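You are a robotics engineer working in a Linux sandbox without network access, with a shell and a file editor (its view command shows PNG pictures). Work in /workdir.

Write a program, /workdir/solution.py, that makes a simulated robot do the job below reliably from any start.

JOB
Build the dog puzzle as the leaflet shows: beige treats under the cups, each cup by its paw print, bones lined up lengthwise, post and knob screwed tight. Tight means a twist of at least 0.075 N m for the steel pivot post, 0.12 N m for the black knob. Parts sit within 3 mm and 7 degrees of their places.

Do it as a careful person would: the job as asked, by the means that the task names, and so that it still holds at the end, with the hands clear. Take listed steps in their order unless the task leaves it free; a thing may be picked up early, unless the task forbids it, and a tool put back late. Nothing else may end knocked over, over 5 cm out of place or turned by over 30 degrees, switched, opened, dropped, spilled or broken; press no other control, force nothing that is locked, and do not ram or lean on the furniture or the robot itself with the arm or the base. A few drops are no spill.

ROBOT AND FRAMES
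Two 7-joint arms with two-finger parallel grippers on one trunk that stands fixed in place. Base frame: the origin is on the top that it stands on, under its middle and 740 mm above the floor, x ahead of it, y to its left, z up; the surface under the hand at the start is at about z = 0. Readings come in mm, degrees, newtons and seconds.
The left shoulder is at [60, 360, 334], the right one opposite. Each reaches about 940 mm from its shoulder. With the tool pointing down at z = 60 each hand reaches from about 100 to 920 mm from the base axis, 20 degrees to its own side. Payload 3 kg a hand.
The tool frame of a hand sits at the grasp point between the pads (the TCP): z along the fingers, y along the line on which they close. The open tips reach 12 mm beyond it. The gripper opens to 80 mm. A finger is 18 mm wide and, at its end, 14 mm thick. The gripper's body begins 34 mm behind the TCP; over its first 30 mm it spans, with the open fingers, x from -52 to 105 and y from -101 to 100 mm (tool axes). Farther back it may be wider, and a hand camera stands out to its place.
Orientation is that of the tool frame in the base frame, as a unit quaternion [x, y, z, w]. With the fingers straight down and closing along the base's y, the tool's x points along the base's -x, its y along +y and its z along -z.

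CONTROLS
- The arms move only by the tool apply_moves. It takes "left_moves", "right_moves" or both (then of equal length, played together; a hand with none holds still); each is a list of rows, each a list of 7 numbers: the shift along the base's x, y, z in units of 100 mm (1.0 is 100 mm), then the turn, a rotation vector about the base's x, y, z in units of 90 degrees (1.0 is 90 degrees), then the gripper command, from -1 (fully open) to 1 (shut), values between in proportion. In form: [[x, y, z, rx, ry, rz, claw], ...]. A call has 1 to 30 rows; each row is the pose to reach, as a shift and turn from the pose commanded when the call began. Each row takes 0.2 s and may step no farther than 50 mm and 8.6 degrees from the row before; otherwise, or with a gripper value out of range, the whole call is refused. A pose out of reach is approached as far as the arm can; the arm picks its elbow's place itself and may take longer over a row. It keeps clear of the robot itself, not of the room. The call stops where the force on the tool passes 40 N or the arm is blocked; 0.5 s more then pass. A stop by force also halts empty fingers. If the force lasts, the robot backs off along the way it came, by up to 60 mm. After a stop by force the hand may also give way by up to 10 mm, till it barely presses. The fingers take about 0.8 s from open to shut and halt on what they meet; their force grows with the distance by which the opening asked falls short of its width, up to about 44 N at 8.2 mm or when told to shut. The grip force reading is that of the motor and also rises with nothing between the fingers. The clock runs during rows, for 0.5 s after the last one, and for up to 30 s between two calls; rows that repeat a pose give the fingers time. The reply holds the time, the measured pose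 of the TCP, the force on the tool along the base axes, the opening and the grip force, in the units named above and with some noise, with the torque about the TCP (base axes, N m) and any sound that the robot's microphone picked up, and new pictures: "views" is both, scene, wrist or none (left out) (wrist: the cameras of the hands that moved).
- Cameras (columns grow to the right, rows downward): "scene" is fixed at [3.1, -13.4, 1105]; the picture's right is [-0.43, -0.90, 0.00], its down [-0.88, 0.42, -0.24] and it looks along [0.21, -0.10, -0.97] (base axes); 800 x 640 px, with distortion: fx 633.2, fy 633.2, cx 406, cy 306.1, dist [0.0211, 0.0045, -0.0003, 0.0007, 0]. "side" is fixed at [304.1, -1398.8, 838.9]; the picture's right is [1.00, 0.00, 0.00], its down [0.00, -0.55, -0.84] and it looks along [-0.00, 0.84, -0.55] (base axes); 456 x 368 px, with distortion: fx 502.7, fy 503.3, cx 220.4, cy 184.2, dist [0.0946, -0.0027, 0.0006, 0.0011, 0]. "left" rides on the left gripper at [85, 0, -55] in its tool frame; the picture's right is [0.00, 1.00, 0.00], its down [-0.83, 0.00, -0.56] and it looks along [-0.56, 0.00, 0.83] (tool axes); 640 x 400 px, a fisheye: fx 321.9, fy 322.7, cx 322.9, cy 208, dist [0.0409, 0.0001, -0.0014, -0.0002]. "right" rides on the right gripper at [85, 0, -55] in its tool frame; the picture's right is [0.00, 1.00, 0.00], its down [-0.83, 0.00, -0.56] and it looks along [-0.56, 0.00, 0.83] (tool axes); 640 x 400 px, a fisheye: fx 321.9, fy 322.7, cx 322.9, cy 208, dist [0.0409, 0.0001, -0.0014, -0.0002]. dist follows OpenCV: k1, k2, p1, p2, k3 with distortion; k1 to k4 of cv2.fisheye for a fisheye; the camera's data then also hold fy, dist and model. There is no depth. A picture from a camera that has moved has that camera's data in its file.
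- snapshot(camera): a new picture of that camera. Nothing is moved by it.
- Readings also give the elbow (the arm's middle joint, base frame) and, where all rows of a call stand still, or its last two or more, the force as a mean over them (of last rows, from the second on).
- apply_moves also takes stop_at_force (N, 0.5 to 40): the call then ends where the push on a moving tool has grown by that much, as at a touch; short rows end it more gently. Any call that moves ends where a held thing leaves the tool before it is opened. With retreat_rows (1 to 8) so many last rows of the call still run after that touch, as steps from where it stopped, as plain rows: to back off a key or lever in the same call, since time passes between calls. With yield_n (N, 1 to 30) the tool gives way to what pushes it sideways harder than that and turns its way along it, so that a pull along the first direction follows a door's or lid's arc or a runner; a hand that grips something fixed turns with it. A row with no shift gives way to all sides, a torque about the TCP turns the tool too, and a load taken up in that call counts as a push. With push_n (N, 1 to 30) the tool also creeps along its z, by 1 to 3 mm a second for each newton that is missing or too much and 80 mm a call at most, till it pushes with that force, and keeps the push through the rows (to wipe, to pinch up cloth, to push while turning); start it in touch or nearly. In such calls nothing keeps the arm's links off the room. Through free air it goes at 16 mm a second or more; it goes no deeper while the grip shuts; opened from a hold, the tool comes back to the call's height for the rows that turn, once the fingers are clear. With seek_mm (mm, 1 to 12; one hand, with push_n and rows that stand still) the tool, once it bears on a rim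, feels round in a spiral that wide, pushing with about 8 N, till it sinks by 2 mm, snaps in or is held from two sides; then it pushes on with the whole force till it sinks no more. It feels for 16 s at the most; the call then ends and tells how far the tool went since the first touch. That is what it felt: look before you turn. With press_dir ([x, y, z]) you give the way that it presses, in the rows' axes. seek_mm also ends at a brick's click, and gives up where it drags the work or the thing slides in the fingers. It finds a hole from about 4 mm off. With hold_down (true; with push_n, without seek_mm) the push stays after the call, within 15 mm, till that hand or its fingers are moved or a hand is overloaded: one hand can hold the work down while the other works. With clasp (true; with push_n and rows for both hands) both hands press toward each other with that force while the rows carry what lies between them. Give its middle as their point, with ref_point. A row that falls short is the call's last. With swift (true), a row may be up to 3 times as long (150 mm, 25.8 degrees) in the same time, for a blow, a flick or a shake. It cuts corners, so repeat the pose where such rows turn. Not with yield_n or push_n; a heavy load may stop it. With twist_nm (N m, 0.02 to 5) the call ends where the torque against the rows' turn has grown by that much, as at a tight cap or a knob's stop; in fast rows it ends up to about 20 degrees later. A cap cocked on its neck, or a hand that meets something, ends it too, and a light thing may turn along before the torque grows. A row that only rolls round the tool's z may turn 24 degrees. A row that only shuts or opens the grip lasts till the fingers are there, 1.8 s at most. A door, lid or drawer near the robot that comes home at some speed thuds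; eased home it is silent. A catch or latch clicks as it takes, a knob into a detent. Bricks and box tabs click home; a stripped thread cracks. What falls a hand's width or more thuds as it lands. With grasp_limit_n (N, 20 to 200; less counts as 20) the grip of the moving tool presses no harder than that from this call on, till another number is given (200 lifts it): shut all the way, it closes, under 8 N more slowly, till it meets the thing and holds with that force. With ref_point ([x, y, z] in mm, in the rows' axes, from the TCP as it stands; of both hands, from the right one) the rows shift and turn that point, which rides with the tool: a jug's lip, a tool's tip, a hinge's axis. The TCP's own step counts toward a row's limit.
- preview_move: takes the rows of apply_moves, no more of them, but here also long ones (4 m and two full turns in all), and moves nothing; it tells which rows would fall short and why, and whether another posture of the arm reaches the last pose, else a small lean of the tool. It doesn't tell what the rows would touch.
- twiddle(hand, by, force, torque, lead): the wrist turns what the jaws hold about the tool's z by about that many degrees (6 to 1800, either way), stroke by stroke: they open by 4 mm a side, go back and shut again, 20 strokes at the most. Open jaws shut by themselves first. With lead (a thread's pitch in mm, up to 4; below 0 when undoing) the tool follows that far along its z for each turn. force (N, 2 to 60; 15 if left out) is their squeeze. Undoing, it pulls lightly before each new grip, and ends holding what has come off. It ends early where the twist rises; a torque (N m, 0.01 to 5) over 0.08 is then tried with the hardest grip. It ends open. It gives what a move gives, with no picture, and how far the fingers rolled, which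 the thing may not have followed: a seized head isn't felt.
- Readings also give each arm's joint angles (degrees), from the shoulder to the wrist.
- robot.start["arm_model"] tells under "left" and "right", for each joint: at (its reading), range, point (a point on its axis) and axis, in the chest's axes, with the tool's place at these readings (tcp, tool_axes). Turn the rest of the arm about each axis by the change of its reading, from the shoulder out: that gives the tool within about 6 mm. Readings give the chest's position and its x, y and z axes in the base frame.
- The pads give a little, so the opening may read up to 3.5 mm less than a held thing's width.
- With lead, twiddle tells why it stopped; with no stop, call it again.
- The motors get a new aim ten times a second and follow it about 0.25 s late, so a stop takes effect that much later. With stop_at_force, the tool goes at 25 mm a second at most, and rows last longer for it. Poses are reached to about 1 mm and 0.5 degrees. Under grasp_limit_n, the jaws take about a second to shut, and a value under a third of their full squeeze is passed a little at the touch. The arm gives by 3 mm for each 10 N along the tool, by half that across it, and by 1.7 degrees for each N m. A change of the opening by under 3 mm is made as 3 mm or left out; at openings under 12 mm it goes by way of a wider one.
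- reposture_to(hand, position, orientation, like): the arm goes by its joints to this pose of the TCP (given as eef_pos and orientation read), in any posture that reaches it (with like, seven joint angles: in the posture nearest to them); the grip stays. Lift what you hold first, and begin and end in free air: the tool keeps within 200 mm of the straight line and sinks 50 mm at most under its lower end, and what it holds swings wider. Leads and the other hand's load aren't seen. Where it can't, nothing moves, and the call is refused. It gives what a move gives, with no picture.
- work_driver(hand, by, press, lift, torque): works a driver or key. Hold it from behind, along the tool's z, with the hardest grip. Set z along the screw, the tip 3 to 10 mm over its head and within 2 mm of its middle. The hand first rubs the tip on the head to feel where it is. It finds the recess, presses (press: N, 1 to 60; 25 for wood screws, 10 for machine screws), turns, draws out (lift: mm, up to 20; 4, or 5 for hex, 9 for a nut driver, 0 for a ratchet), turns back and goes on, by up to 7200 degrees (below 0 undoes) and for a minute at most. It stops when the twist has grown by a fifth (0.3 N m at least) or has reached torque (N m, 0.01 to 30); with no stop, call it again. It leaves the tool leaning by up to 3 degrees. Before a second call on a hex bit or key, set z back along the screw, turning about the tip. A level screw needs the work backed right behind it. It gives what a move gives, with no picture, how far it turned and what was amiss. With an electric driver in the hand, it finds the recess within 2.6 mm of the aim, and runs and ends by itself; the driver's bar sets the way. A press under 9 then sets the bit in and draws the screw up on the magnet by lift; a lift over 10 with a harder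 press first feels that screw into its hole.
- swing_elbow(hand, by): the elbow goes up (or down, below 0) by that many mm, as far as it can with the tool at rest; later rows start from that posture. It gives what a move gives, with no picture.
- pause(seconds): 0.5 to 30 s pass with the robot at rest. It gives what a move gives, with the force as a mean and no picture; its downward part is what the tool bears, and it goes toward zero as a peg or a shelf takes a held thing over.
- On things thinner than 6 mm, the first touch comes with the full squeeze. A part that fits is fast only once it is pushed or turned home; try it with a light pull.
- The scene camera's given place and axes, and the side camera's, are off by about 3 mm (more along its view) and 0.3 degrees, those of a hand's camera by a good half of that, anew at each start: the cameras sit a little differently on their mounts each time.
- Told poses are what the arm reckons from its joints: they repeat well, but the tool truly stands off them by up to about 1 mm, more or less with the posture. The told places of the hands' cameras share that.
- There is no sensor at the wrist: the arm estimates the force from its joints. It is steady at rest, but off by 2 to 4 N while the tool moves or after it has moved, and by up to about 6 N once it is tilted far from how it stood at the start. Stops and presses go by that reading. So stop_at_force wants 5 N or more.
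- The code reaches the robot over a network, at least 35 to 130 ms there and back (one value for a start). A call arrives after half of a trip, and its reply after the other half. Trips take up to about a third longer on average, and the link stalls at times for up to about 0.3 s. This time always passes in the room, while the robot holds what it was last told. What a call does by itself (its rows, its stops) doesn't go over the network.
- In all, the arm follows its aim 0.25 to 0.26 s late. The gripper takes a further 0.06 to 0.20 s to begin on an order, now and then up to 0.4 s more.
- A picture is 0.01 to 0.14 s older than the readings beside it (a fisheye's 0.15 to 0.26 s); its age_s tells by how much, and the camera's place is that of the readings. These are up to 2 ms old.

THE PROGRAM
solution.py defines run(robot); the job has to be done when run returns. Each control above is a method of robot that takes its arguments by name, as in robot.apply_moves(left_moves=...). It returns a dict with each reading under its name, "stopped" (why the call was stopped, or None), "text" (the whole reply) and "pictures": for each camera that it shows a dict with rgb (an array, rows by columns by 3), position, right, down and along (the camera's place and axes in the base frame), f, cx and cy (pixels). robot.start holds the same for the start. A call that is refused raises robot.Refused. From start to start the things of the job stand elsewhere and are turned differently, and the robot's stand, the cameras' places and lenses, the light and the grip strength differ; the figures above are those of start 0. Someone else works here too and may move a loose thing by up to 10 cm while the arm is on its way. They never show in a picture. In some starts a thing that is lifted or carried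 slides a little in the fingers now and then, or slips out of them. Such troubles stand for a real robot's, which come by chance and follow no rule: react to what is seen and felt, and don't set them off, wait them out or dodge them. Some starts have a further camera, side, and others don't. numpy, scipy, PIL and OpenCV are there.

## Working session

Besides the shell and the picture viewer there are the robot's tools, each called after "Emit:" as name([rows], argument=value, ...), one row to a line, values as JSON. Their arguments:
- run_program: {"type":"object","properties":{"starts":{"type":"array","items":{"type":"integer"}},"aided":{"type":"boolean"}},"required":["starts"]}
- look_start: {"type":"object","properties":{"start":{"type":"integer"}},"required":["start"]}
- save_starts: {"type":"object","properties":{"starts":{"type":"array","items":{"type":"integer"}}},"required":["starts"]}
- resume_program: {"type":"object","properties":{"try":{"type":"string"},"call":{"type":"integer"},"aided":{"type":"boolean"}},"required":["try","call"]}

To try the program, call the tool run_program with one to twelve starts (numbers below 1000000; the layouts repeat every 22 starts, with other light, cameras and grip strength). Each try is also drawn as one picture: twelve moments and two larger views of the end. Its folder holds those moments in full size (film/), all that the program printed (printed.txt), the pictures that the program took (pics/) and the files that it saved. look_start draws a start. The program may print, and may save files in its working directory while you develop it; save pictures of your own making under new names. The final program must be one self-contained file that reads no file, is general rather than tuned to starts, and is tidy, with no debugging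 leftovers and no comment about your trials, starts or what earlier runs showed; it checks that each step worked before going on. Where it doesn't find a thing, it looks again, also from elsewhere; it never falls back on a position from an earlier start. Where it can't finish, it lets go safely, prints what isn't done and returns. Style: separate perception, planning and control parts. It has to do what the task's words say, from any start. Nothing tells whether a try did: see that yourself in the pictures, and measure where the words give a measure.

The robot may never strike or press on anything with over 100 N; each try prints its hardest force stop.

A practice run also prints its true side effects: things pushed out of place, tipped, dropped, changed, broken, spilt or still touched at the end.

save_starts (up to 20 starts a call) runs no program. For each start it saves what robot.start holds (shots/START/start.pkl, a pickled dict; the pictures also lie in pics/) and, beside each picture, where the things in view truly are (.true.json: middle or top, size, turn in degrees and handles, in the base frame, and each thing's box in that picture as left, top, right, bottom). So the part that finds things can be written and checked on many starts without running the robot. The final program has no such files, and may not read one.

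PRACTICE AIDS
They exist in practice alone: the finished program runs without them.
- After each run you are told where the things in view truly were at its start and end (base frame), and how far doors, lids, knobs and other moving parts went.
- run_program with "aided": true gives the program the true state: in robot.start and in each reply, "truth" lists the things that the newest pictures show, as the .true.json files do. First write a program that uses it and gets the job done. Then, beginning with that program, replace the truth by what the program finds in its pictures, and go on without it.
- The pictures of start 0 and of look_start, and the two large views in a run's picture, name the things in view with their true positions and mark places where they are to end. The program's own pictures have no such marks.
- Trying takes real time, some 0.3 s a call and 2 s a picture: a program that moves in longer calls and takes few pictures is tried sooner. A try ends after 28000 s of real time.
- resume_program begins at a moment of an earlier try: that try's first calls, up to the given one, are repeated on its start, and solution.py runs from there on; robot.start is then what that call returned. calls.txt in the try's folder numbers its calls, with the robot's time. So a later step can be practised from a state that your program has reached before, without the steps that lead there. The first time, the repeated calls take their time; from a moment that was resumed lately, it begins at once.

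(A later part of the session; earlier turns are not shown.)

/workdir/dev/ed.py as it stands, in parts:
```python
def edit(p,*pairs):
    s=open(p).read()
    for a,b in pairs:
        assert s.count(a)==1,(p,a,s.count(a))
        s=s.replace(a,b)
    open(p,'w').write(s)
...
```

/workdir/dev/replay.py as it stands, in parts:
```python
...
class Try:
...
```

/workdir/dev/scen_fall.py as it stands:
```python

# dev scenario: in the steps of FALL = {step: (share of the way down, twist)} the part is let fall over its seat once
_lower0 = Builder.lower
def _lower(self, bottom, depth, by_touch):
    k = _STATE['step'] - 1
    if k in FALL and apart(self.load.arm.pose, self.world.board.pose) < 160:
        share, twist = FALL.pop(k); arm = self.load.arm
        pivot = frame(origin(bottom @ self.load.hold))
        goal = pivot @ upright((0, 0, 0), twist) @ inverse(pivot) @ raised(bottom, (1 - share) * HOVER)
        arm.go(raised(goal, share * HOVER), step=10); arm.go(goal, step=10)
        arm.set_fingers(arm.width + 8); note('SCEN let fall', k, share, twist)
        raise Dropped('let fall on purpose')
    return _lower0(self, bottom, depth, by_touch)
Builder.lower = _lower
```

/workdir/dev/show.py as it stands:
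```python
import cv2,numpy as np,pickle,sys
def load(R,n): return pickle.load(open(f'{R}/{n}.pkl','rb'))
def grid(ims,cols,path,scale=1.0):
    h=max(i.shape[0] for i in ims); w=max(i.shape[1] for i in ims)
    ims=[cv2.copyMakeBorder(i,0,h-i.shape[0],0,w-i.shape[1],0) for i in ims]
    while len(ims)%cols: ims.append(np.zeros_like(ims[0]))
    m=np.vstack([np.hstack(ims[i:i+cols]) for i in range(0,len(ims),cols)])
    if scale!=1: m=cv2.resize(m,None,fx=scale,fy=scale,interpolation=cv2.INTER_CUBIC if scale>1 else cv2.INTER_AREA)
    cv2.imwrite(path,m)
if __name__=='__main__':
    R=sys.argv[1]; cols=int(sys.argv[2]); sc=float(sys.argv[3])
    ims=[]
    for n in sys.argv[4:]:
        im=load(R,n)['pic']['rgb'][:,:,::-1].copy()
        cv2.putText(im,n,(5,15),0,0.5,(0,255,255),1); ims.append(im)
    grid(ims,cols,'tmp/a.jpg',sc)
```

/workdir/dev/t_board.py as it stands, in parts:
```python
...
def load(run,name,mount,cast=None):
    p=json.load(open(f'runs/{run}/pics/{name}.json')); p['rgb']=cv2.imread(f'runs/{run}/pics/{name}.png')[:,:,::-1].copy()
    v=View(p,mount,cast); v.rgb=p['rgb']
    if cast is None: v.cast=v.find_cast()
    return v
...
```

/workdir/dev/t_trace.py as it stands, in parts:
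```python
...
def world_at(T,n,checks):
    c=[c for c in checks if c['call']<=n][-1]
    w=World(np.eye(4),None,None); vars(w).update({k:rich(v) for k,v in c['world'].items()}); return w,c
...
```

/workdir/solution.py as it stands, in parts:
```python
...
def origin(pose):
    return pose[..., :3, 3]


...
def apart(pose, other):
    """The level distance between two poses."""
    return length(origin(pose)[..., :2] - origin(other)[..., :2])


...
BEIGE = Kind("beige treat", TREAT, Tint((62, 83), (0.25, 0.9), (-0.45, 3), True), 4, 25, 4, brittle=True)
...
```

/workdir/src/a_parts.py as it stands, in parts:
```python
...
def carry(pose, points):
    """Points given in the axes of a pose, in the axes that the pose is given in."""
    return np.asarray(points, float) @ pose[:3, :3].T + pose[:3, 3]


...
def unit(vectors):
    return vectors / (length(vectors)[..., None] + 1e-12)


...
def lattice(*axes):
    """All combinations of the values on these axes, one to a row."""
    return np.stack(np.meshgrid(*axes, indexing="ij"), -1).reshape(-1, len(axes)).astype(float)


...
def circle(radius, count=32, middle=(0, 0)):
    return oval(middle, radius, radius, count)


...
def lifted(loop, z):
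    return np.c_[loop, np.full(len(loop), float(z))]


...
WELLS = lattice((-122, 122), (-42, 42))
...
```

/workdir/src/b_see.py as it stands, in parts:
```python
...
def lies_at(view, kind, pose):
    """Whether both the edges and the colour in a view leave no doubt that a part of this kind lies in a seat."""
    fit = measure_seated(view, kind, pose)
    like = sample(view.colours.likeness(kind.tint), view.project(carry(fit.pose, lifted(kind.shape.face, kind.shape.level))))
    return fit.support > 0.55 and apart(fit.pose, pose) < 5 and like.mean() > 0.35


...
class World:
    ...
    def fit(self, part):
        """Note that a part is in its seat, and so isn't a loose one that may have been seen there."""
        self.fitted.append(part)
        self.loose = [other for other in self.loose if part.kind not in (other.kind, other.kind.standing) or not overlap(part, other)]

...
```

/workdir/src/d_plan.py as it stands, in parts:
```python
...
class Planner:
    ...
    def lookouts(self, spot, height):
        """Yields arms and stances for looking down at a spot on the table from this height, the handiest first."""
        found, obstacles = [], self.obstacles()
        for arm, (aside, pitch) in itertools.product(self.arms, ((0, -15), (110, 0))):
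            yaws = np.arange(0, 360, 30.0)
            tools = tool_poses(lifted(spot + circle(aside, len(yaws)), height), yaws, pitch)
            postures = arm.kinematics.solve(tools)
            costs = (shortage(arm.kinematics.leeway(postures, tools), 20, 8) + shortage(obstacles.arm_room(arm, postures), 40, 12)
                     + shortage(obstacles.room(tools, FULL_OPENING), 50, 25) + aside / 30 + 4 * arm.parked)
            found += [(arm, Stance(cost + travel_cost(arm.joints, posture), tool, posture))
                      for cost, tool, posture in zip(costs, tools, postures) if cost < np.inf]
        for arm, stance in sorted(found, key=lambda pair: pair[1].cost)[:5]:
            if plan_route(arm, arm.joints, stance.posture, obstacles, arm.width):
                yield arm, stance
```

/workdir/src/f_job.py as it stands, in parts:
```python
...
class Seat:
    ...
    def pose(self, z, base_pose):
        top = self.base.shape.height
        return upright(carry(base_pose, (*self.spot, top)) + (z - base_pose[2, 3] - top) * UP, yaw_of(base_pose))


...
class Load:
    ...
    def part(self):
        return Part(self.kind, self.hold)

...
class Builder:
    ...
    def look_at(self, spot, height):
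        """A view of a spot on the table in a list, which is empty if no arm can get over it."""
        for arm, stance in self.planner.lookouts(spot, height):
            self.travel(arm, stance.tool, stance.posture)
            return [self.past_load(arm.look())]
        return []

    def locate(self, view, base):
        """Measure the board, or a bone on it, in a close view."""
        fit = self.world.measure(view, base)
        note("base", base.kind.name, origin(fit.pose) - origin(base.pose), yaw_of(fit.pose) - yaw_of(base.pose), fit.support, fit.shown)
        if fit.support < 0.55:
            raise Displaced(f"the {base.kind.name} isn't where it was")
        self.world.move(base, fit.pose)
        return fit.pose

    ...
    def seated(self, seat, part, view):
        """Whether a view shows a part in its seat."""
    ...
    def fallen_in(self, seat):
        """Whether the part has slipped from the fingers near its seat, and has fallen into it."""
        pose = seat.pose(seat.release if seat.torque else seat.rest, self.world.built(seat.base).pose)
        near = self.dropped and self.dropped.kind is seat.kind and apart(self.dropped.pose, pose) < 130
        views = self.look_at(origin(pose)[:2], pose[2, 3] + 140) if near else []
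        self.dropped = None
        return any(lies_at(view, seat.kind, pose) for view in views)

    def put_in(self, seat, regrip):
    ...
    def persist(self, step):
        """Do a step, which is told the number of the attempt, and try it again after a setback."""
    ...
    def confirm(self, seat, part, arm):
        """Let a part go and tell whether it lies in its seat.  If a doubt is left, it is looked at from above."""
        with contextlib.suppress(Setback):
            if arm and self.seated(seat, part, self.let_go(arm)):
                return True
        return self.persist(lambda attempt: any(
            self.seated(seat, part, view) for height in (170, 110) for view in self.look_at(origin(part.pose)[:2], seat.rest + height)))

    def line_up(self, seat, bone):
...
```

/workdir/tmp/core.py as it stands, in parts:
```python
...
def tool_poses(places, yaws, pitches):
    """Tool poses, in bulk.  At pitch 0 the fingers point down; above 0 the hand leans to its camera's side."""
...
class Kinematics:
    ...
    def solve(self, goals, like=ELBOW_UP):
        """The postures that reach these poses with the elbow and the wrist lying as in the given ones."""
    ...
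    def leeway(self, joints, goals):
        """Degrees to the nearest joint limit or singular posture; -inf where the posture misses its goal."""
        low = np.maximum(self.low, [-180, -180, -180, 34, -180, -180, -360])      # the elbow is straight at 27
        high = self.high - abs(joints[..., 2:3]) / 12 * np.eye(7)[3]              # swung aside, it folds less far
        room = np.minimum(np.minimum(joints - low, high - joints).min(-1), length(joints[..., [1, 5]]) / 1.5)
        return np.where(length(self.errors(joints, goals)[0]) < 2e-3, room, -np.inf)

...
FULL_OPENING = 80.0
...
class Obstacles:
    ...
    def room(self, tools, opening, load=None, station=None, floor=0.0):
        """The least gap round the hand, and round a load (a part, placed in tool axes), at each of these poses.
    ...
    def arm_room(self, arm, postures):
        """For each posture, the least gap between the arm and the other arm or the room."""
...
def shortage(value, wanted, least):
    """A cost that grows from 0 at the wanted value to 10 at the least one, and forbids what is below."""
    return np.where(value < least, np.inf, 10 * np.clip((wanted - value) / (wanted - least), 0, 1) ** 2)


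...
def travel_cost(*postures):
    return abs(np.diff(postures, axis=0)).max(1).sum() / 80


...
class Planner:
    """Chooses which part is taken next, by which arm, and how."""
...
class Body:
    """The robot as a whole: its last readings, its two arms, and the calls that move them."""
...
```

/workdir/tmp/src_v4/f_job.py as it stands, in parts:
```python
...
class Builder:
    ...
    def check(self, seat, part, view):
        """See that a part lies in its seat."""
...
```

```bash
cd /workdir && cat dev/t_trace.py | head -50; cat mk.sh final.sh; cat dev/harness.py 2>/dev/null | head -120; ls dev; ls runs 2>/dev/null | tail -5
```

```text
"""board refinding: for views of past runs, displace the believed board and see whether measure() finds the true one; count false moves"""
import sys; sys.path.insert(0,'dev')
from replay import *
import time
note=lambda *a: None
_KINDS = [*LOOSE_KINDS, POST, BOARD, *(k for ks in TOPPLED.values() for k in ks)]
def rich(v):
    if isinstance(v, tuple) and len(v) == 2 and isinstance(v[0], str):
        if v[0] == 'SET': return {rich(x) for x in v[1]}
        return _KINDS[v[1]] if v[0] == 'KIND' else Part(**{k: rich(x) for k, x in v[1].items()})
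    return [rich(x) for x in v] if isinstance(v, list) else v
def world_at(T,n,checks):
    c=[c for c in checks if c['call']<=n][-1]
    w=World(np.eye(4),None,None); vars(w).update({k:rich(v) for k,v in c['world'].items()}); return w,c
if __name__=='__main__':
    rng=np.random.default_rng(0); out=[]
    for R in sys.argv[1:]:
        T=Try(R); checks=pickle.load(open(T.R+'/check.pkl','rb'))
        for kind,pat in (('hover',' seen '),('bring',r' held ')):
            for n in T.calls(pat):
                if not T.rec[n][2].get('pictures') or rng.random()<0.5: continue
                v=T.view(n); w,c=world_at(T,n,checks); true=w.board.pose.copy()
                t=time.time(); f0=w.measure(v,w.board); t0=time.time()-t
                a=rng.uniform(0,6.3); d=rng.uniform(12,100)
                w.move(w.board,shifted(true,(d*np.cos(a),d*np.sin(a),0))@upright((0,0,0),rng.uniform(-8,8)))
                t=time.time(); f=w.measure(v,w.board); t1=time.time()-t
                e0=max(map(length,motion(true,f0.pose))); e=max(map(length,motion(true,f.pose)))
                out.append((kind=='bring',c['step'],f0.support,f0.shown,e0,t0,f.support,f.shown,e,t1))
                if (f0.support>.55 and e0>5) or (f.support>.55 and e>5): print(R,n,kind,np.round(out[-1],2))
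    o=np.array(out,float); pickle.dump(o,open('tmp/trace.pkl','wb'))
    for b in (0,1):
        for lo,hi in ((0,3),(4,9),(10,18)):
            w=o[(o[:,0]==b)&(o[:,1]>=lo)&(o[:,1]<=hi)]
            print('bring' if b else 'hover',lo,hi,len(w),'shown>.25:',(w[:,3]>.25).sum(),'ok as is',((w[:,2]>.7)&(w[:,3]>.25)).sum(),'refound',((w[:,6]>.7)&(w[:,7]>.25)&(w[:,8]<5)).sum(),'max false',w[w[:,8]>5,6].max(initial=0).round(2),'t',w[:,5].mean().round(2),w[:,9].mean().round(2))
#!/bin/sh
# ./mk.sh [TRY STEP [LAST_STEP]]  (resume from a checkpoint)
cd /workdir && cat src/a_parts.py src/b_see.py src/c_kin.py src/d_plan.py src/e_control.py src/f_job.py > tmp/core.py && cat tmp/core.py dev/harness.py > solution.py
if [ -n "$1" ]; then echo "RESUME = ('$1', $2, ${3:-99})" >> solution.py; grep "STEP $2 " runs/$1/log.txt; else echo "RESUME = None" >> solution.py; fi
python3 -c "import solution" && wc -l tmp/core.py
#!/bin/sh
# builds the tidy solution.py: the sources without their note(...) lines, and no harness
cd /workdir && cat src/a_parts.py src/b_see.py src/c_kin.py src/d_plan.py src/e_control.py src/f_job.py | grep -v '^ *note(' > solution.py
python3 dev/lint.py solution.py && wc -l solution.py && md5sum solution.py


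# ---------------- dev harness (not part of the final program) ----------------
import pickle as _pickle, time as _time, traceback as _tb
_LOG = []; _REC = []; _STATE = {'n': 0, 't': 0}
def tilt_of(pose): return np.degrees(np.arccos(np.clip(pose[2, 2], -1, 1)))
def _fmt(v):
    if isinstance(v, (np.ndarray, list, tuple)):
        try: return '[' + ' '.join(f'{float(x):.1f}' for x in np.ravel(v)) + ']'
        except Exception: return str(v)
    if isinstance(v, (float, np.floating)): return f'{v:.2f}'
    return str(v)
def note(*a):
    _LOG.append(f"#{_STATE['n']} t{_STATE['t']:.0f} " + ' '.join(_fmt(v) for v in a))
class _Rec:
    def __init__(s, r): s._r = r; s.start = r.start; s.Refused = r.Refused; _REC.append(('start', None, s._slim(r.start)))
    def _slim(s, rep):
        d = dict(rep); d['pictures'] = {c: {k: v for k, v in p.items() if k != 'rgb'} for c, p in (rep.get('pictures') or {}).items()}
        return d
    def __getattr__(s, name):
        f = getattr(s._r, name)
        def g(**kw):
            _STATE['n'] += 1
            try: rep = f(**kw)
            except s.Refused as e:
                _REC.append((name, kw, str(e))); note('REFUSED', name, str(e)[:200]); raise
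            _STATE['t'] = rep.get('time_s', _STATE['t']); _REC.append((name, kw, s._slim(rep)))
            if name == 'preview_move' and 'every row' not in rep['text']: note('   pv:', rep['text'][:230])
            if name == 'apply_moves' and rep.get('stopped') and 'stop_at_force' not in kw: note('   stopped:', rep['stopped'])
            if 'left the tool' in str(rep.get('stopped')):
                side = kw.get('hand') or ('left' if 'left_moves' in kw else 'right')
                note('SLIP', name, side, rep[side + '_eef_pos'], 'from', [r for _, _, r in _REC[:-1] if isinstance(r, dict) and 'time_s' in r and side + '_eef_pos' in r][-1][side + '_eef_pos'], 'w', rep[side + '_gripper_width'])
            for t in rep.get('truth') or []:
                key = (t['name'], tuple(np.round(np.array(t['centre']) / 10)))
                if t.get('tilt', 0) > 12 and key not in _TILTED and t['centre'][2] < 70: _TILTED.add(key); note('TILTED', t['name'], t['centre'], t['tilt'], t['yaw'])
            return rep
        return g
_TILTED = set()
_KINDS = [*LOOSE_KINDS, POST, BOARD, *(k for ks in TOPPLED.values() for k in ks)]
_CHECK = []
def _plain(v):
    if isinstance(v, Part): return ('PART', {k: _plain(x) for k, x in vars(v).items()})
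    if isinstance(v, Kind): return ('KIND', _KINDS.index(v))
    if isinstance(v, set): return ('SET', [_plain(x) for x in v])
    if isinstance(v, list): return [_plain(x) for x in v]
    return v.copy() if isinstance(v, np.ndarray) else v
def _rich(v):
    if isinstance(v, tuple) and len(v) == 2 and isinstance(v[0], str):
        if v[0] == 'SET': return {_rich(x) for x in v[1]}
        if v[0] == 'KIND' and isinstance(v[1], str): return next(k for k in _KINDS if k.name == v[1])
        return _KINDS[v[1]] if v[0] == 'KIND' else Part(**{k: _rich(x) for k, x in v[1].items()})
    return [_rich(x) for x in v] if isinstance(v, list) else v
def _restore(b, c):
    b.world = World(np.eye(4), np.array([(-FAR, -900), (770, c['world'].get('left_edge', 0))]), None); vars(b.world).update({k: _rich(v) for k, v in c['world'].items()}); b.cups = _rich(c['cups']); b.planner = Planner(b.world, b.arms)
    for a, d in zip(b.arms, c['arms']):
        vars(a).update(d)
        if length(motion(a.aim, a.pose)[0]) > 20: a.aim = a.pose
_fit = Builder.fit; _STATE['step'] = 0; _STATE['from'] = 0; _STATE['to'] = 99
def _fit_saved(self, seat):
    k = _STATE['step']; _STATE['step'] += 1
    if not _STATE['from'] <= k <= _STATE['to']: return
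    _CHECK.append(dict(step=k, call=_STATE['n'], world={a: _plain(v) for a, v in vars(self.world).items()}, cups=_plain(list(self.cups)),
                       arms=[{a: getattr(arm, a) for a in ('aim', 'opening', 'mount', 'cast')} for arm in self.arms], start=_STATE['start']))
    note('STEP', k, seat.kind.name)
    try: return _fit(self, seat)
    except Setback as e:
        if seat.kind.shape not in (TREAT, CUP) or self.load: raise
        note('FAILED', e)
Builder.fit = _fit_saved
def _run(robot):
    _STATE['start'] = _REC[0][2]
    if RESUME:
        c = [c for c in _pickle.load(open(f'/workdir/runs/{RESUME[0]}/check.pkl', 'rb')) if c['step'] == RESUME[1]][0]
        now = robot.start; robot.start = _STATE['start'] = c['start']; _STATE['from'] = RESUME[1]; _STATE['to'] = (RESUME + (99,))[2]
        _REC[0] = ('start', None, dict(c['start'], pictures=_REC[0][2]['pictures'])); _REC.extend([('skipped', None, {})] * c['call']); _STATE['n'] = c['call']
        def survey(self, attempt):
            self.body.readings = now; _restore(self, c)
            for a in self.arms: note('calib', a.side, a.mount)
        Builder.survey = survey
    _run0(robot)
_run0 = run
def run(robot):
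    t0 = _time.time(); c0 = _time.process_time()
    import builtins
    def _print(*a): note('PRINT', *a); builtins.print(*a)
    globals()['print'] = _print
    try: _run(_Rec(robot))
    except Exception:
        note('CRASH', _tb.format_exc()); builtins.print('CRASH', _tb.format_exc()[-400:])
    note('END real', _time.time() - t0, 'cpu', _time.process_time() - c0)
    open('log.txt', 'w').write('\n'.join(_LOG) + '\n'); _pickle.dump(_REC, open('rec.pkl', 'wb')); _pickle.dump(_CHECK, open('check.pkl', 'wb'))

acc.py
base.py
bias.py
brief.sh
calls.py
cam.py
cast.py
colours.py
drift.py
dump.py
e1.py
e10.py
e11.py
e12.py
e13.py
e2.py
e3.py
e4.py
e5.py
e6.py
e7.py
e8.py
e9.py
ed.py
endpos.py
endpos2.py
endpos3.py
events.py
harness.py
jolt.py
jolt2.py
lc2.py
lint.py
localcast.py
meas.py
off.py
off2.py
pics.py
plot.py
refus.py
replay.py
sc.sh
scen_drag.py
scen_drop.py
scen_end.py
scen_fall.py
scen_look.py
scen_tight.py
scen_topple.py
scen_topple2.py
scen_wall.py
scen_wall2.py
sheet.py
short.sh
show.py
slips.py
sum.py
t_board.py
t_close.py
t_drop.py
t_drop2.py
t_fall.py
t_lies.py
t_lobe.py
t_moved.py
t_plan.py
t_see.py
t_trace.py
t_trace2.py
t_wall.py
tints.py
v_see.py
why.py
x_close.py
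089_start1100
090_start1099
091_start410
091_start411
091_start415
```

```bash
cd /workdir && cat dev/replay.py | head -60; cat > dev/t_look.py <<'EOF'
"""which lookouts are chosen, and where the spot falls in the picture"""
import sys; sys.path.insert(0,'dev')
from t_trace import *
import types
def cam_angle(tool, spot):
    eye=carry(tool,(85,0,-55)); d=unit(spot-eye)@tool[:3,:3]
    return np.degrees(np.arctan2(d@(-.83,0,-.56), d@(-.56,0,.83))), np.degrees(np.arcsin(d[1]))
def looks(pl, spot, height, options):
    found, obstacles = [], pl.obstacles()
    for arm, (aside, pitch) in itertools.product(pl.arms, options):
        yaws = np.arange(0, 360, 30.0)
        tools = tool_poses(lifted(spot + circle(aside, len(yaws)), height), yaws, pitch)
        postures = arm.kinematics.solve(tools)
        costs = (shortage(arm.kinematics.leeway(postures, tools), 20, 8) + shortage(obstacles.arm_room(arm, postures), 40, 12)
                 + shortage(obstacles.room(tools, FULL_OPENING), 50, 25) + abs(aside) / 30 + 4 * arm.parked)
        found += [(cost + travel_cost(arm.joints, posture), aside, tool) for cost, tool, posture in zip(costs, tools, postures) if cost < np.inf]
    return min(found, key=lambda f: f[0], default=None)
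for R in sys.argv[1:]:
    T=Try(R); checks=pickle.load(open(T.R+'/check.pkl','rb'))
    c=checks[12]; w,_=world_at(T,c['call'],checks)
    class Rb: start=c['start']
    body=Body(Rb); body.readings=T.rec[c['call']][2]
    for a in body.arms: a.aim=a.pose
    pl=Planner(w,body.arms)
    spots=lattice((170, 400, 600), w.board.pose[1, 3] + np.arange(-500, 501, 250))
    for name,opts in (('old',((0,-15),(110,0))),('new',((0,-15),(110,-34),(-70,0)))):
        row=[]
        for s,h,z in [(s,240,0) for s in spots]+[(carry(w.board.pose,(*x,0))[:2],h+23,23) for x in WELLS for h in (110,170)]:
            f=looks(pl,s,h,opts); row.append('--' if f is None else f'{f[1]}:{cam_angle(f[2],np.r_[s,z])[0]:.0f}')
        print(R,name,*row)
EOF
python3 dev/t_look.py 091_start415 087_start1084 087_start1085 087_start1086
```

```text
"""Offline access to a try: rec(R)[n] = (name, kwargs, reply) of call n; view(R,n,side) builds a View."""
import sys,glob,pickle,os,re; sys.path.insert(0,'/workdir/dev'); sys.path.insert(0,'/workdir')
import numpy as np, cv2
src=open('/workdir/tmp/core.py').read()
def note(*a): print(*[np.round(v,2) if isinstance(v,(np.ndarray,float)) else v for v in a])
exec(src)
from show import grid
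np.set_printoptions(precision=2,suppress=True,linewidth=190)
class Try:
    def __init__(s,R):
        s.R=glob.glob(f'/workdir/runs/{R}*')[0]; s.rec=pickle.load(open(s.R+'/rec.pkl','rb')); s.log=open(s.R+'/log.txt').read().split('\n')
        s.files={}; cnt={}
        fs={c:sorted(glob.glob(f'{s.R}/pics/*_{c}.png'),key=lambda f:int(os.path.basename(f).split('_')[0])) for c in('left','right','scene','side')}
        for n,(name,kw,rep) in enumerate(s.rec):
            if isinstance(rep,dict):
                for c in rep.get('pictures',{}):
                    k=cnt.get(c,0); cnt[c]=k+1
                    if k<len(fs[c]): s.files[n,c]=fs[c][k]
        s.mount={}; s.cast={}
        for l in s.log:
            m=re.search(r'calib (\w+) \[([^\]]*)\]',l)
            if m: s.mount[m[1]]=np.array(m[2].split(),float)
    def reply(s,n):
        rep=dict(s.rec[n][2]); rep['pictures']={c:dict(p,rgb=cv2.imread(s.files[n,c])[:,:,::-1].copy()) for c,p in rep.get('pictures',{}).items()}
        return rep
    def robot(s):
        class Rb: start=s.rec[0][2]; Refused=KeyError
        return Rb
    def body(s,n):
        b=Body(s.robot()); b.readings=s.reply(n)
        for a in b.arms: a.aim=a.pose; a.mount=s.mount.get(a.side,NO_MOUNT_ERROR)
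        return b
    def arm(s,n,side=None):
        b=s.body(n); side=side or [c for c in b.readings['pictures'] if c in('left','right')][0]
        a=b.arms[side=='right']
        if side not in s.cast and s.rec[1][0]=='skipped': s.cast[side]=pickle.load(open(s.R+'/check.pkl','rb'))[0]['arms'][side=='right']['cast']
        if side not in s.cast:
            k=min(k for k,c in s.files if c==side and k>0); a0=s.body(k).arms[side=='right']; s.cast[side]=a0.last_view().cast
        a.cast=s.cast[side]; return a
    def view(s,n,side=None):
        a=s.arm(n,side); v=a.last_view(); v.rgb=a.body.readings['pictures'][a.side]['rgb']; return v
    def truth(s,n,name=''):
        return [t for t in s.rec[n][2].get('truth',[]) if name in t['name']]
    def calls(s,pat): return [int(l.split()[0][1:]) for l in s.log if re.search(pat,l) and l.startswith('#')]
def crop(v,pts,size=400,m=12,marks=None,mask=False):
    uv=v.project(pts); uv=np.clip(uv,0,(639,399))
    lo=np.maximum(uv.min(0).astype(int)-m,0); hi=uv.max(0).astype(int)+m
    S=size/max(hi-lo); rgb=v.rgb.astype(np.float32)
    if mask: rgb=rgb*(0.6+0.4*(v.clear==FAR)[...,None])
    im=cv2.resize(rgb[lo[1]:hi[1],lo[0]:hi[0],::-1],None,fx=S,fy=S,interpolation=cv2.INTER_CUBIC)
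    im=np.clip(im*min(3,235/np.percentile(im,99.5)),0,255).astype(np.uint8)
    for k,mk in enumerate(marks or []):
        for p in (v.project(mk)-lo+.5)*S-.5: cv2.circle(im,(int(round(p[0])),int(round(p[1]))),1,[(255,0,255),(0,255,0),(255,255,0)][k],-1)
    return im
def edges_of(v,shape,pose): return carry(pose,v.visible_edges(shape,pose)[0][:,:3])
def full(v,mask=True): return (v.rgb[:,:,::-1]*((0.55+0.45*(v.clear==FAR)[...,None]) if mask else 1)).astype(np.uint8)
091_start415 old 0:-7 110:-39 110:-39 0:-7 110:-39 0:-7 110:-39 0:-7 0:-7 0:-7 0:-7 0:-7 0:-7 0:-7 0:-7 0:1 0:-4 0:1 0:-4 110:-43 110:-40 0:1 0:-4
091_start415 new 0:-7 110:-12 -70:-6 0:-7 -70:-6 0:-7 110:-12 0:-7 0:-7 0:-7 0:-7 110:-12 0:-7 0:-7 0:-7 0:1 0:-4 0:1 0:-4 -70:9 -70:1 0:1 0:-4
087_start1084 old 0:-7 -- 110:-39 0:-7 110:-39 0:-7 0:-7 0:-7 0:-7 0:-7 0:-7 110:-39 0:-7 0:-7 0:-7 0:1 0:-4 0:1 0:-4 0:1 0:-4 0:1 0:-4
087_start1084 new 0:-7 110:-12 -70:-6 0:-7 110:-12 0:-7 110:-12 0:-7 0:-7 0:-7 0:-7 110:-12 0:-7 0:-7 0:-7 0:1 0:-4 0:1 0:-4 -70:9 -70:1 0:1 0:-4
087_start1085 old 0:-7 110:-39 0:-7 0:-7 110:-39 0:-7 0:-7 0:-7 0:-7 0:-7 0:-7 0:-7 0:-7 0:-7 0:-7 0:1 0:-4 0:1 0:-4 0:1 0:-4 0:1 0:-4
087_start1085 new 110:-12 -70:-6 0:-7 0:-7 110:-12 0:-7 0:-7 0:-7 0:-7 0:-7 0:-7 110:-12 0:-7 0:-7 0:-7 0:1 0:-4 0:1 0:-4 0:1 0:-4 0:1 0:-4
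087_start1086 old 0:-7 -- 110:-39 0:-7 110:-39 0:-7 0:-7 0:-7 0:-7 0:-7 0:-7 110:-39 0:-7 0:-7 0:-7 0:1 0:-4 0:1 0:-4 110:-43 110:-40 0:1 0:-4
087_start1086 new 0:-7 110:-12 -70:-6 0:-7 110:-12 0:-7 110:-12 0:-7 0:-7 0:-7 0:-7 110:-12 0:-7 0:-7 0:-7 0:1 0:-4 0:1 0:-4 -70:9 -70:1 0:1 0:-4
```

```bash
cd /workdir && python3 - <<'EOF'
import sys; sys.path.insert(0,'dev')
from ed import *
edit('src/d_plan.py',
 ("itertools.product(self.arms, ((0, -15), (110, 0))):", "itertools.product(self.arms, ((0, -15), (-70, 0), (110, -34))):"),
 ("+ aside / 30 + 4 * arm.parked)", "+ abs(aside) / 30 + 4 * arm.parked)"))
edit('src/b_see.py',
 ('''    """Whether both the edges and the colour in a view leave no doubt that a part of this kind lies in a seat."""''',
  '''    """Whether the edges and the colour in a view show a part of this kind in a seat.  Beige is also the colour of an empty well."""'''),
 ("    return fit.support > 0.55 and apart(fit.pose, pose) < 5 and like.mean() > 0.35",
  "    return fit.support * like.mean() > (0.5 if kind is BEIGE else 0.2) and apart(fit.pose, pose) < 5"))
edit('src/f_job.py',
 ('''        views = self.look_at(origin(pose)[:2], pose[2, 3] + 140) if near else []
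        self.dropped = None
        return any(lies_at(view, seat.kind, pose) for view in views)
''','''        there = near and any(lies_at(view, seat.kind, pose) for view in self.inspect(pose))
        self.dropped = None
        return there
'''),
 ('''        return self.persist(lambda attempt: any(
            self.seated(seat, part, view) for height in (170, 110) for view in self.look_at(origin(part.pose)[:2], seat.rest + height)))
''','''        return self.persist(lambda attempt: any(self.seated(seat, part, view) for view in self.inspect(part.pose)))
'''),
 ('''    def locate(self, view, base):
''','''    def inspect(self, pose):
        """Yields views of a place in the puzzle: one from high over it, then a closer one."""
        for height in (170, 110):
            yield from self.look_at(origin(pose)[:2], pose[2, 3] + height)

    def locate(self, view, base):
'''))
EOF
./mk.sh && cat dev/scen_fall.py >> solution.py && echo "FALL = {1:(.8,0),4:(.5,0),6:(.8,0),9:(0,0),10:(.3,14),12:(.8,0),13:(.3,-25),16:(0,9),17:(.4,0),18:(.8,0)}" >> solution.py; python3 -c "import solution"
```

```text
2375 tmp/core.py
```

Emit:
run_program(starts=[410,415], aided=true)

```text
start 410: the program ran to its end; ended at 1018 s after 446 calls; force stops 0; side effects: none; picture: runs/092_start410/film.png
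truly, at the start (base frame, mm): puzzle board middle [321.0, -222.0, 15.0], turned -87.0 degrees; beige dog treat middle [128.0, -30.0, 8.0], turned 141.0 degrees; red hiding cup middle [386.0, 220.0, 26.0], turned 109.0 degrees; beige dog treat middle [201.0, 8.0, 8.0], turned -27.0 degrees; blue hiding cup middle [163.0, 113.0, 26.0], turned 33.0 degrees; beige dog treat middle [169.0, -85.0, 8.0], turned -173.0 degrees; yellow hiding cup middle [498.0, -168.0, 26.0], turned 177.0 degrees; beige dog treat middle [260.0, 4.0, 8.0], turned 14.0 degrees; green hiding cup middle [504.0, 37.0, 26.0], turned 149.0 degrees; orange treat bone middle [151.0, -487.0, 11.0], turned 130.0 degrees; brown dog treat middle [471.0, -101.0, 8.0], turned -86.0 degrees; brown dog treat middle [398.0, 12.0, 8.0], turned 78.0 degrees; teal treat bone middle [298.0, -499.0, 11.0], turned -118.0 degrees; brown dog treat middle [570.0, -153.0, 8.0], turned 37.0 degrees; brown dog treat middle [492.0, 144.0, 8.0], turned -13.0 degrees; white cover bone middle [463.0, -462.0, 8.0], turned -5.0 degrees
truly, at the end (base frame, mm): puzzle board middle [321.0, -222.0, 15.0], turned -87.0 degrees; beige dog treat middle [369.0, -341.0, 22.0], turned 173.0 degrees; red hiding cup middle [273.0, -102.0, 49.0], turned 88.0 degrees; beige dog treat middle [356.0, -96.0, 22.0], turned 6.0 degrees; blue hiding cup middle [357.0, -98.0, 49.0], turned 21.0 degrees; beige dog treat middle [285.0, -346.0, 22.0], turned 174.0 degrees; yellow hiding cup middle [285.0, -346.0, 49.0], turned 135.0 degrees; beige dog treat middle [272.0, -101.0, 22.0], turned 17.0 degrees; green hiding cup middle [369.0, -342.0, 49.0], turned 62.0 degrees; orange treat bone middle [320.0, -221.0, 56.0], turned 93.0 degrees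; brown dog treat middle [317.0, -171.0, 56.0], turned -128.0 degrees; teal treat bone middle [320.0, -221.0, 77.0], turned 94.0 degrees; brown dog treat middle [322.0, -271.0, 57.0], turned 99.0 degrees; white cover bone middle [320.0, -222.0, 95.0], turned 94.0 degrees; grey spacer middle [321.0, -222.0, 38.0], turned -44.0 degrees; brass collar middle [321.0, -221.0, 110.0], turned 30.0 degrees
let fall on purpose
let fall on purpose
let fall on purpose
let fall on purpose
let fall on purpose
let fall on purpose
let fall on purpose
let fall on purpose
let fall on purpose
let fall on purpose

start 415: the program ran to its end; ended at 1003 s after 449 calls; force stops 0; side effects: none; picture: runs/092_start415/film.png
truly, at the start (base frame, mm): puzzle board middle [286.0, -190.0, 15.0], turned -95.0 degrees; beige dog treat middle [125.0, -104.0, 8.0], turned -68.0 degrees; red hiding cup middle [330.0, 240.0, 26.0], turned 13.0 degrees; beige dog treat middle [198.0, 89.0, 8.0], turned 87.0 degrees; blue hiding cup middle [167.0, 206.0, 26.0], turned -98.0 degrees; beige dog treat middle [266.0, 26.0, 8.0], turned -99.0 degrees; yellow hiding cup middle [490.0, -173.0, 26.0], turned -154.0 degrees; beige dog treat middle [249.0, 141.0, 8.0], turned 169.0 degrees; green hiding cup middle [555.0, 184.0, 26.0], turned 54.0 degrees; orange treat bone middle [200.0, -478.0, 11.0], turned -129.0 degrees; brown dog treat middle [408.0, 37.0, 8.0], turned -98.0 degrees; brown dog treat middle [395.0, 103.0, 8.0], turned -91.0 degrees; teal treat bone middle [309.0, -499.0, 11.0], turned -91.0 degrees; brown dog treat middle [600.0, -122.0, 8.0], turned -147.0 degrees; brown dog treat middle [490.0, 18.0, 8.0], turned 114.0 degrees; white cover bone middle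 [444.0, -571.0, 8.0], turned 59.0 degrees
truly, at the end (base frame, mm): puzzle board middle [286.0, -189.0, 15.0], turned -95.0 degrees; beige dog treat middle [235.0, -307.0, 22.0], turned -57.0 degrees; red hiding cup middle [254.0, -64.0, 49.0], turned 69.0 degrees; beige dog treat middle [338.0, -71.0, 22.0], turned 38.0 degrees; blue hiding cup middle [337.0, -71.0, 49.0], turned -103.0 degrees; beige dog treat middle [254.0, -64.0, 22.0], turned -119.0 degrees; yellow hiding cup middle [235.0, -308.0, 49.0], turned -174.0 degrees; beige dog treat middle [318.0, -315.0, 22.0], turned -101.0 degrees; green hiding cup middle [318.0, -314.0, 49.0], turned 49.0 degrees; orange treat bone middle [287.0, -189.0, 56.0], turned -95.0 degrees; brown dog treat middle [291.0, -139.0, 57.0], turned -177.0 degrees; brown dog treat middle [290.0, -140.0, 78.0], turned -96.0 degrees; teal treat bone middle [286.0, -190.0, 77.0], turned 85.0 degrees; brown dog treat middle [282.0, -239.0, 77.0], turned -152.0 degrees; brown dog treat middle [284.0, -239.0, 56.0], turned 176.0 degrees; white cover bone middle [286.0, -190.0, 95.0], turned 86.0 degrees
let fall on purpose
let fall on purpose
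let fall on purpose
let fall on purpose
let fall on purpose
let fall on purpose
let fall on purpose
let fall on purpose
let fall on purpose
let fall on purpose
```

```bash
cd /workdir; N=30 python3 dev/sum.py 092 | cut -c1-220; grep -A14 "SCEN let fall 1[678]" runs/092_start410/log.txt | cut -c1-170
```

```text
== 092_start410
            |#20 t43 calib right [0.5 0.0 0.6 -0.1 0.2 0.1] 0.86 [320.5 -221.4 0.0] -87.01
 1 beige tre|#50 t104 SCEN let fall 1 0.80 0
 1 beige tre|#50 t104 PRINT let fall on purpose
 4 red cup  |#104 t196 SCEN let fall 4 0.50 0
 4 red cup  |#104 t196 PRINT let fall on purpose
 6 yellow cu|#144 t264 SCEN let fall 6 0.80 0
 6 yellow cu|#144 t264 PRINT let fall on purpose
 9 spacer   |#202 t430 SCEN let fall 9 0 0
 9 spacer   |#202 t430 PRINT let fall on purpose
 10 orange b|#209 t442 plan orange bone [149.9 -486.1 0.0] right 21.30 -49.46 (p=-38, o=57.0, s=0.0, k=0.0, tip=0.0, higher=0.0, wall=False) [-
 10 orange b|#244 t509 SCEN let fall 10 0.30 14
 10 orange b|#244 t509 PRINT let fall on purpose
 10 orange b|#251 t519 rest orange bone [0.4 0.2 -0.9] 14.30 0.85 1.00
 12 brown tr|#290 t584 SCEN let fall 12 0.80 0
 12 brown tr|#290 t584 PRINT let fall on purpose
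 13 teal bon|#315 t625 SCEN let fall 13 0.30 -25
 13 teal bon|#315 t625 PRINT let fall on purpose
 13 teal bon|#322 t635 rest teal bone [-0.4 0.1 -1.7] -22.63 0.72 1.00
 16 white bo|#376 t735 SCEN let fall 16 0 9
 16 white bo|#376 t735 PRINT let fall on purpose
 16 white bo|#383 t744 rest white bone [0.6 -0.1 -0.3] 8.83 0.57 1.00
 17 collar  |#405 t781 SCEN let fall 17 0.40 0
 17 collar  |#405 t781 PRINT let fall on purpose
 18 knob    |#427 t819 SCEN let fall 18 0.80 0
 18 knob    |#427 t819 PRINT let fall on purpose
 18 knob    |#440 t1008 twiddle True 710.00 [320.8, -222.1, 134.3]
== 092_start415
 1 beige tre|#48 t96 SCEN let fall 1 0.80 0
 1 beige tre|#48 t96 PRINT let fall on purpose
 4 red cup  |#105 t197 SCEN let fall 4 0.50 0
 4 red cup  |#105 t197 PRINT let fall on purpose
 6 yellow cu|#143 t257 SCEN let fall 6 0.80 0
 6 yellow cu|#143 t257 PRINT let fall on purpose
 9 spacer   |#200 t417 SCEN let fall 9 0 0
 9 spacer   |#200 t417 PRINT let fall on purpose
 10 orange b|#207 t428 plan orange bone [201.1 -477.5 0.0] right 40.51 -128.90 (p=-52, o=57.0, s=0.0, k=0.0, tip=0.0, higher=0.0, wall=False) [
 10 orange b|#241 t493 SCEN let fall 10 0.30 14
 10 orange b|#241 t493 PRINT let fall on purpose
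 10 orange b|#248 t502 rest orange bone [0.2 0.1 -0.7] 14.47 0.77 1.00
 12 brown tr|#285 t564 SCEN let fall 12 0.80 0
 12 brown tr|#285 t564 PRINT let fall on purpose
 13 teal bon|#308 t600 SCEN let fall 13 0.30 -25
 13 teal bon|#308 t600 PRINT let fall on purpose
 13 teal bon|#315 t610 rest teal bone [-0.5 0.2 -0.6] -24.76 0.85 1.00
 16 white bo|#369 t714 SCEN let fall 16 0 9
 16 white bo|#369 t714 PRINT let fall on purpose
 17 collar  |#408 t779 SCEN let fall 17 0.40 0
 17 collar  |#408 t779 PRINT let fall on purpose
 18 knob    |#430 t816 SCEN let fall 18 0.80 0
 18 knob    |#430 t816 PRINT let fall on purpose
#376 t735 SCEN let fall 16 0 9
#376 t735 PRINT let fall on purpose
#383 t744 base board [-0.3 -0.4 0.4] 0.08 0.88 0.64
#383 t744 rest white bone [0.6 -0.1 -0.3] 8.83 0.57 1.00
#392 t761 base board [0.7 -1.2 0.1] -0.29 0.98 0.56
#392 t761 rest white bone [-0.3 -0.8 -0.5] 0.89 0.85 1.00
#392 t761 STEP 17 collar
#392 t761 plan collar [512.7 -242.2 0.0] left 1.15 -30.00 Grip(width=24, pitch=0, offset=0.0, side=0.0, skew=0.0, tip=0.0, higher=0.0, wall=False) [53.1 54.2 -0.0 71.2 0.
#394 t766 seen [513.8 -242.6 0.0] 0.69 1.22 False
#396 t770 bottom [514.1 -242.7 -0.1] 0.87 1.00 [0.2 -0.2 14.9]
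#397 t772 grip 22.60 37.60
#401 t777 held [1.0 0.4 -0.5] [-0.1 -0.7 -0.0] 0.96 0.74 22.60
#401 t777 base board [-0.0 0.3 0.0] 0.02 0.99 0.52
#405 t781 SCEN let fall 17 0.40 0
#405 t781 PRINT let fall on purpose
#412 t793 base board [-0.2 0.7 0.4] 0.03 0.99 0.68
#412 t793 rest collar [0.2 -0.3 -2.6] 0.00 0.68 1.00
#412 t793 STEP 18 knob
#412 t793 plan knob [449.2 -391.5 0.0] right 17.70 -75.00 Grip(width=33, pitch=-8, offset=0.0, side=0.0, skew=0.0, tip=0.0, higher=0.0, wall=False) [7.5 5.8 -11.6 155.1 2
#416 t803 seen [450.0 -390.7 0.0] 0.54 1.10 False
#418 t807 bottom [450.1 -390.9 -0.5] 0.59 1.00 [-3.2 0.0 17.5]
#419 t809 grip 33.50 37.60
#423 t815 held [1.2 -0.5 0.7] [0.2 0.2 0.0] 0.86 0.78 33.50
#423 t815 base board [-0.3 0.3 0.3] 0.18 0.95 0.50
#427 t819 SCEN let fall 18 0.80 0
#427 t819 PRINT let fall on purpose
#436 t836 base board [0.2 -1.3 0.2] -0.20 0.93 0.42
#438 t893 twiddle False 720.00 None [320.7 -222.2 138.8] -117.99 [46.1 31.5 21.4 106.7 -15.8 45.2 -42.0]
#439 t946 twiddle False 720.00 None [320.9 -222.0 136.5] -118.50 [41.6 33.1 26.5 105.9 -20.2 46.7 -39.8]
#440 t1008 twiddle True 710.00 the twist at the wrist rose to the torque asked for [320.8 -222.1 134.3] -119.83 [40.7 34.0 27.8 105.2 -21.6 47.7 -40.2]
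#443 t1012 base board [0.2 0.2 0.0] 0.01 0.93 0.39
#443 t1012 rest knob [0.7 0.5 1.5] 0.00 0.90 1.00
#446 t1018 END real 1147.64 cpu 69.24
```

View /workdir/runs/092_start415/film.png

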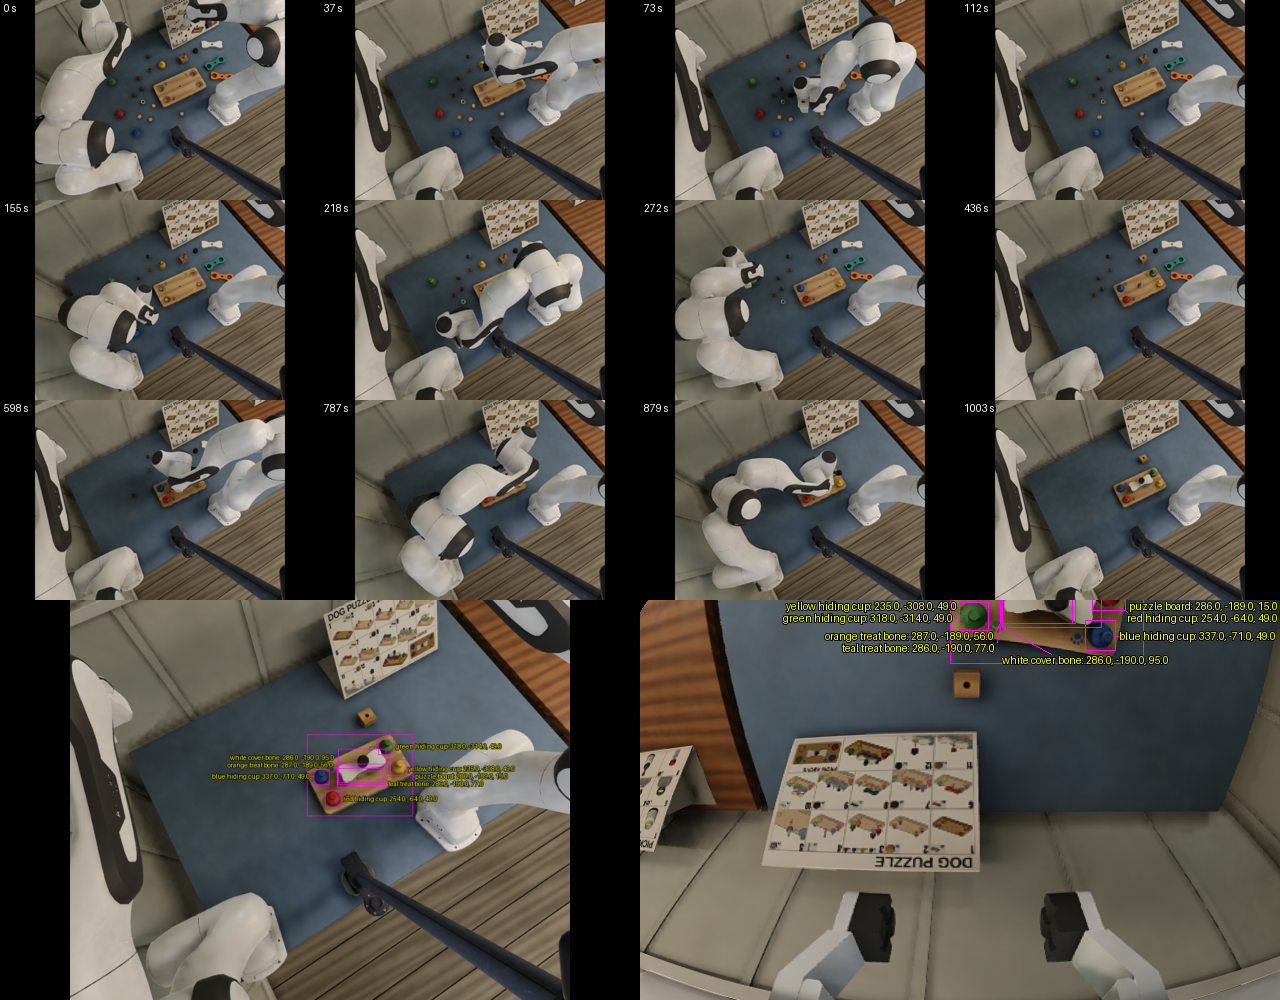

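```bash
cd /workdir && cp -r src tmp/src_v20 && ./mk.sh && echo "_STATE['to'] = 4" >> solution.py; head -40 runs/090_start1099/log.txt | cut -c1-160; head -5 runs/088_start1099/calls.txt | cut -c1-200
```

```text
2375 tmp/core.py
#12 t26 calib left [-1.2 -0.1 4.1 -0.1 0.0 0.1] 0.99 [304.5 -211.6 0.0] -99.81
#20 t43 calib right [-1.0 -0.2 0.7 -0.2 0.0 -0.0] 0.97 [304.5 -210.4 0.0] -99.74
#20 t43 STEP 0 beige treat
#20 t43 plan beige treat [371.8 -4.4 0.0] left 4.85 -75.00 Grip(width=25, pitch=0, offset=0.0, side=0.0, skew=0.0, tip=0.0, higher=0.0, wall=False) [50.4 29.7 0
#24 t68 seen [371.8 -6.5 0.0] 0.63 2.14 False
#26 t72 PRINT the left hand was held up on its way down
#29 t76 plan beige treat [371.9 -6.6 0.0] left 2.04 -90.00 Grip(width=25, pitch=0, offset=0.0, side=0.0, skew=0.0, tip=0.0, higher=0.0, wall=False) [51.0 29.7 0
#31 t80 seen [371.5 -6.6 0.0] 0.63 0.39 False
#33 t85 bottom [371.5 -5.9 1.1] 0.97 1.00 [0.7 0.1 14.9]
#34 t88 grip 23.00 6.70
#38 t92 held [0.6 -0.4 -0.1] [0.2 0.3 0.0] 0.93 0.71 23.00
#38 t92 base board [9.7 2.9 0.4] -0.71 0.26 0.63
#38 t92 PRINT the board isn't where it was
#43 t102 held [-0.5 -0.2 -0.8] [0.1 0.0 0.0] 0.92 0.74 23.00
#44 t105 PRINT the left hand was held up on its way down
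#44 t105 PRINT no hand can get to the place of the beige treat
#48 t112 held [-0.2 -0.0 0.2] [0.0 -0.1 0.0] 0.93 0.73 23.00
#48 t112 base board [9.7 5.1 -0.2] -0.71 0.37 0.31
#48 t112 PRINT the board isn't where it was
#50 t114 PRINT no hand can get to the place of the beige treat
#52 t118 held [0.0 -0.0 -0.1] [-0.0 -0.0 0.0] 0.91 0.73 23.00
#52 t118 base board [9.6 0.4 0.5] -0.70 0.32 0.32
#52 t118 PRINT the board isn't where it was
#54 t121 PRINT no hand can get to the place of the beige treat
#54 t121 PRINT no hand can get to the place of the beige treat
#56 t124 PRINT Not done: beige treat, beige treat, beige treat, beige treat, red cup, blue cup, yellow cup, green cup, post, spacer, orange bone, brown treat, b
#56 t124 PRINT no hand can get to the place of the beige treat
#58 t127 PRINT no hand can get to the place of the beige treat
#60 t129 PRINT no hand can get to the place of the beige treat
#62 t132 PRINT no hand can get to the place of the beige treat
#64 t135 PRINT no hand can get to the place of the beige treat
#66 t138 PRINT no hand can get to the place of the beige treat
#77 t166 END real 162.07 cpu 30.28
1 1.2 s apply_moves
2 3.4 s apply_moves
3 5.2 s apply_moves
4 8.3 s reposture_to
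5 10.2 s reposture_to
```

Emit:
resume_program(try="088_start1099", call=1)

```text
start 1099: the program ran to its end; ended at 205 s after 108 calls; force stops 0; side effects: none; picture: runs/093_start1099/film.png
truly, at the start (base frame, mm): puzzle board middle [303.0, -211.0, 15.0], turned -100.0 degrees; beige dog treat middle [121.0, -50.0, 8.0], turned -70.0 degrees; red hiding cup middle [362.0, 225.0, 26.0], turned 112.0 degrees; beige dog treat middle [243.0, 52.0, 8.0], turned -114.0 degrees; blue hiding cup middle [278.0, 200.0, 26.0], turned 109.0 degrees; beige dog treat middle [370.0, -6.0, 8.0], turned -98.0 degrees; yellow hiding cup middle [568.0, -120.0, 26.0], turned -97.0 degrees; beige dog treat middle [222.0, 98.0, 8.0], turned -82.0 degrees; green hiding cup middle [554.0, 146.0, 26.0], turned -76.0 degrees; orange treat bone middle [132.0, -530.0, 11.0], turned 5.0 degrees; brown dog treat middle [439.0, 15.0, 8.0], turned -114.0 degrees; brown dog treat middle [315.0, 121.0, 8.0], turned 168.0 degrees; teal treat bone middle [276.0, -510.0, 11.0], turned -108.0 degrees; brown dog treat middle [567.0, 30.0, 8.0], turned -27.0 degrees; brown dog treat middle [424.0, 104.0, 8.0], turned 52.0 degrees; white cover bone middle [447.0, -526.0, 8.0], turned -1.0 degrees
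truly, at the end (base frame, mm): puzzle board middle [318.0, -184.0, 15.0], turned -100.0 degrees; beige dog treat middle [255.0, -296.0, 22.0], turned -6.0 degrees; red hiding cup middle [299.0, -56.0, 49.0], turned 27.0 degrees; beige dog treat middle [383.0, -71.0, 22.0], turned -140.0 degrees; blue hiding cup middle [278.0, 200.0, 26.0], turned 109.0 degrees; beige dog treat middle [299.0, -56.0, 22.0], turned -108.0 degrees; yellow hiding cup middle [568.0, -120.0, 26.0], turned -97.0 degrees; beige dog treat middle [338.0, -312.0, 22.0], turned 178.0 degrees; green hiding cup middle [554.0, 146.0, 26.0], turned -76.0 degrees; orange treat bone middle [132.0, -530.0, 11.0], turned 5.0 degrees; brown dog treat middle [439.0, 15.0, 8.0], turned -114.0 degrees; brown dog treat middle [315.0, 121.0, 8.0], turned 168.0 degrees; teal treat bone middle [276.0, -510.0, 11.0], turned -108.0 degrees; brown dog treat middle [567.0, 30.0, 8.0], turned -27.0 degrees; brown dog treat middle [424.0, 104.0, 8.0], turned 52.0 degrees; white cover bone middle [447.0, -526.0, 8.0], turned -1.0 degrees
```

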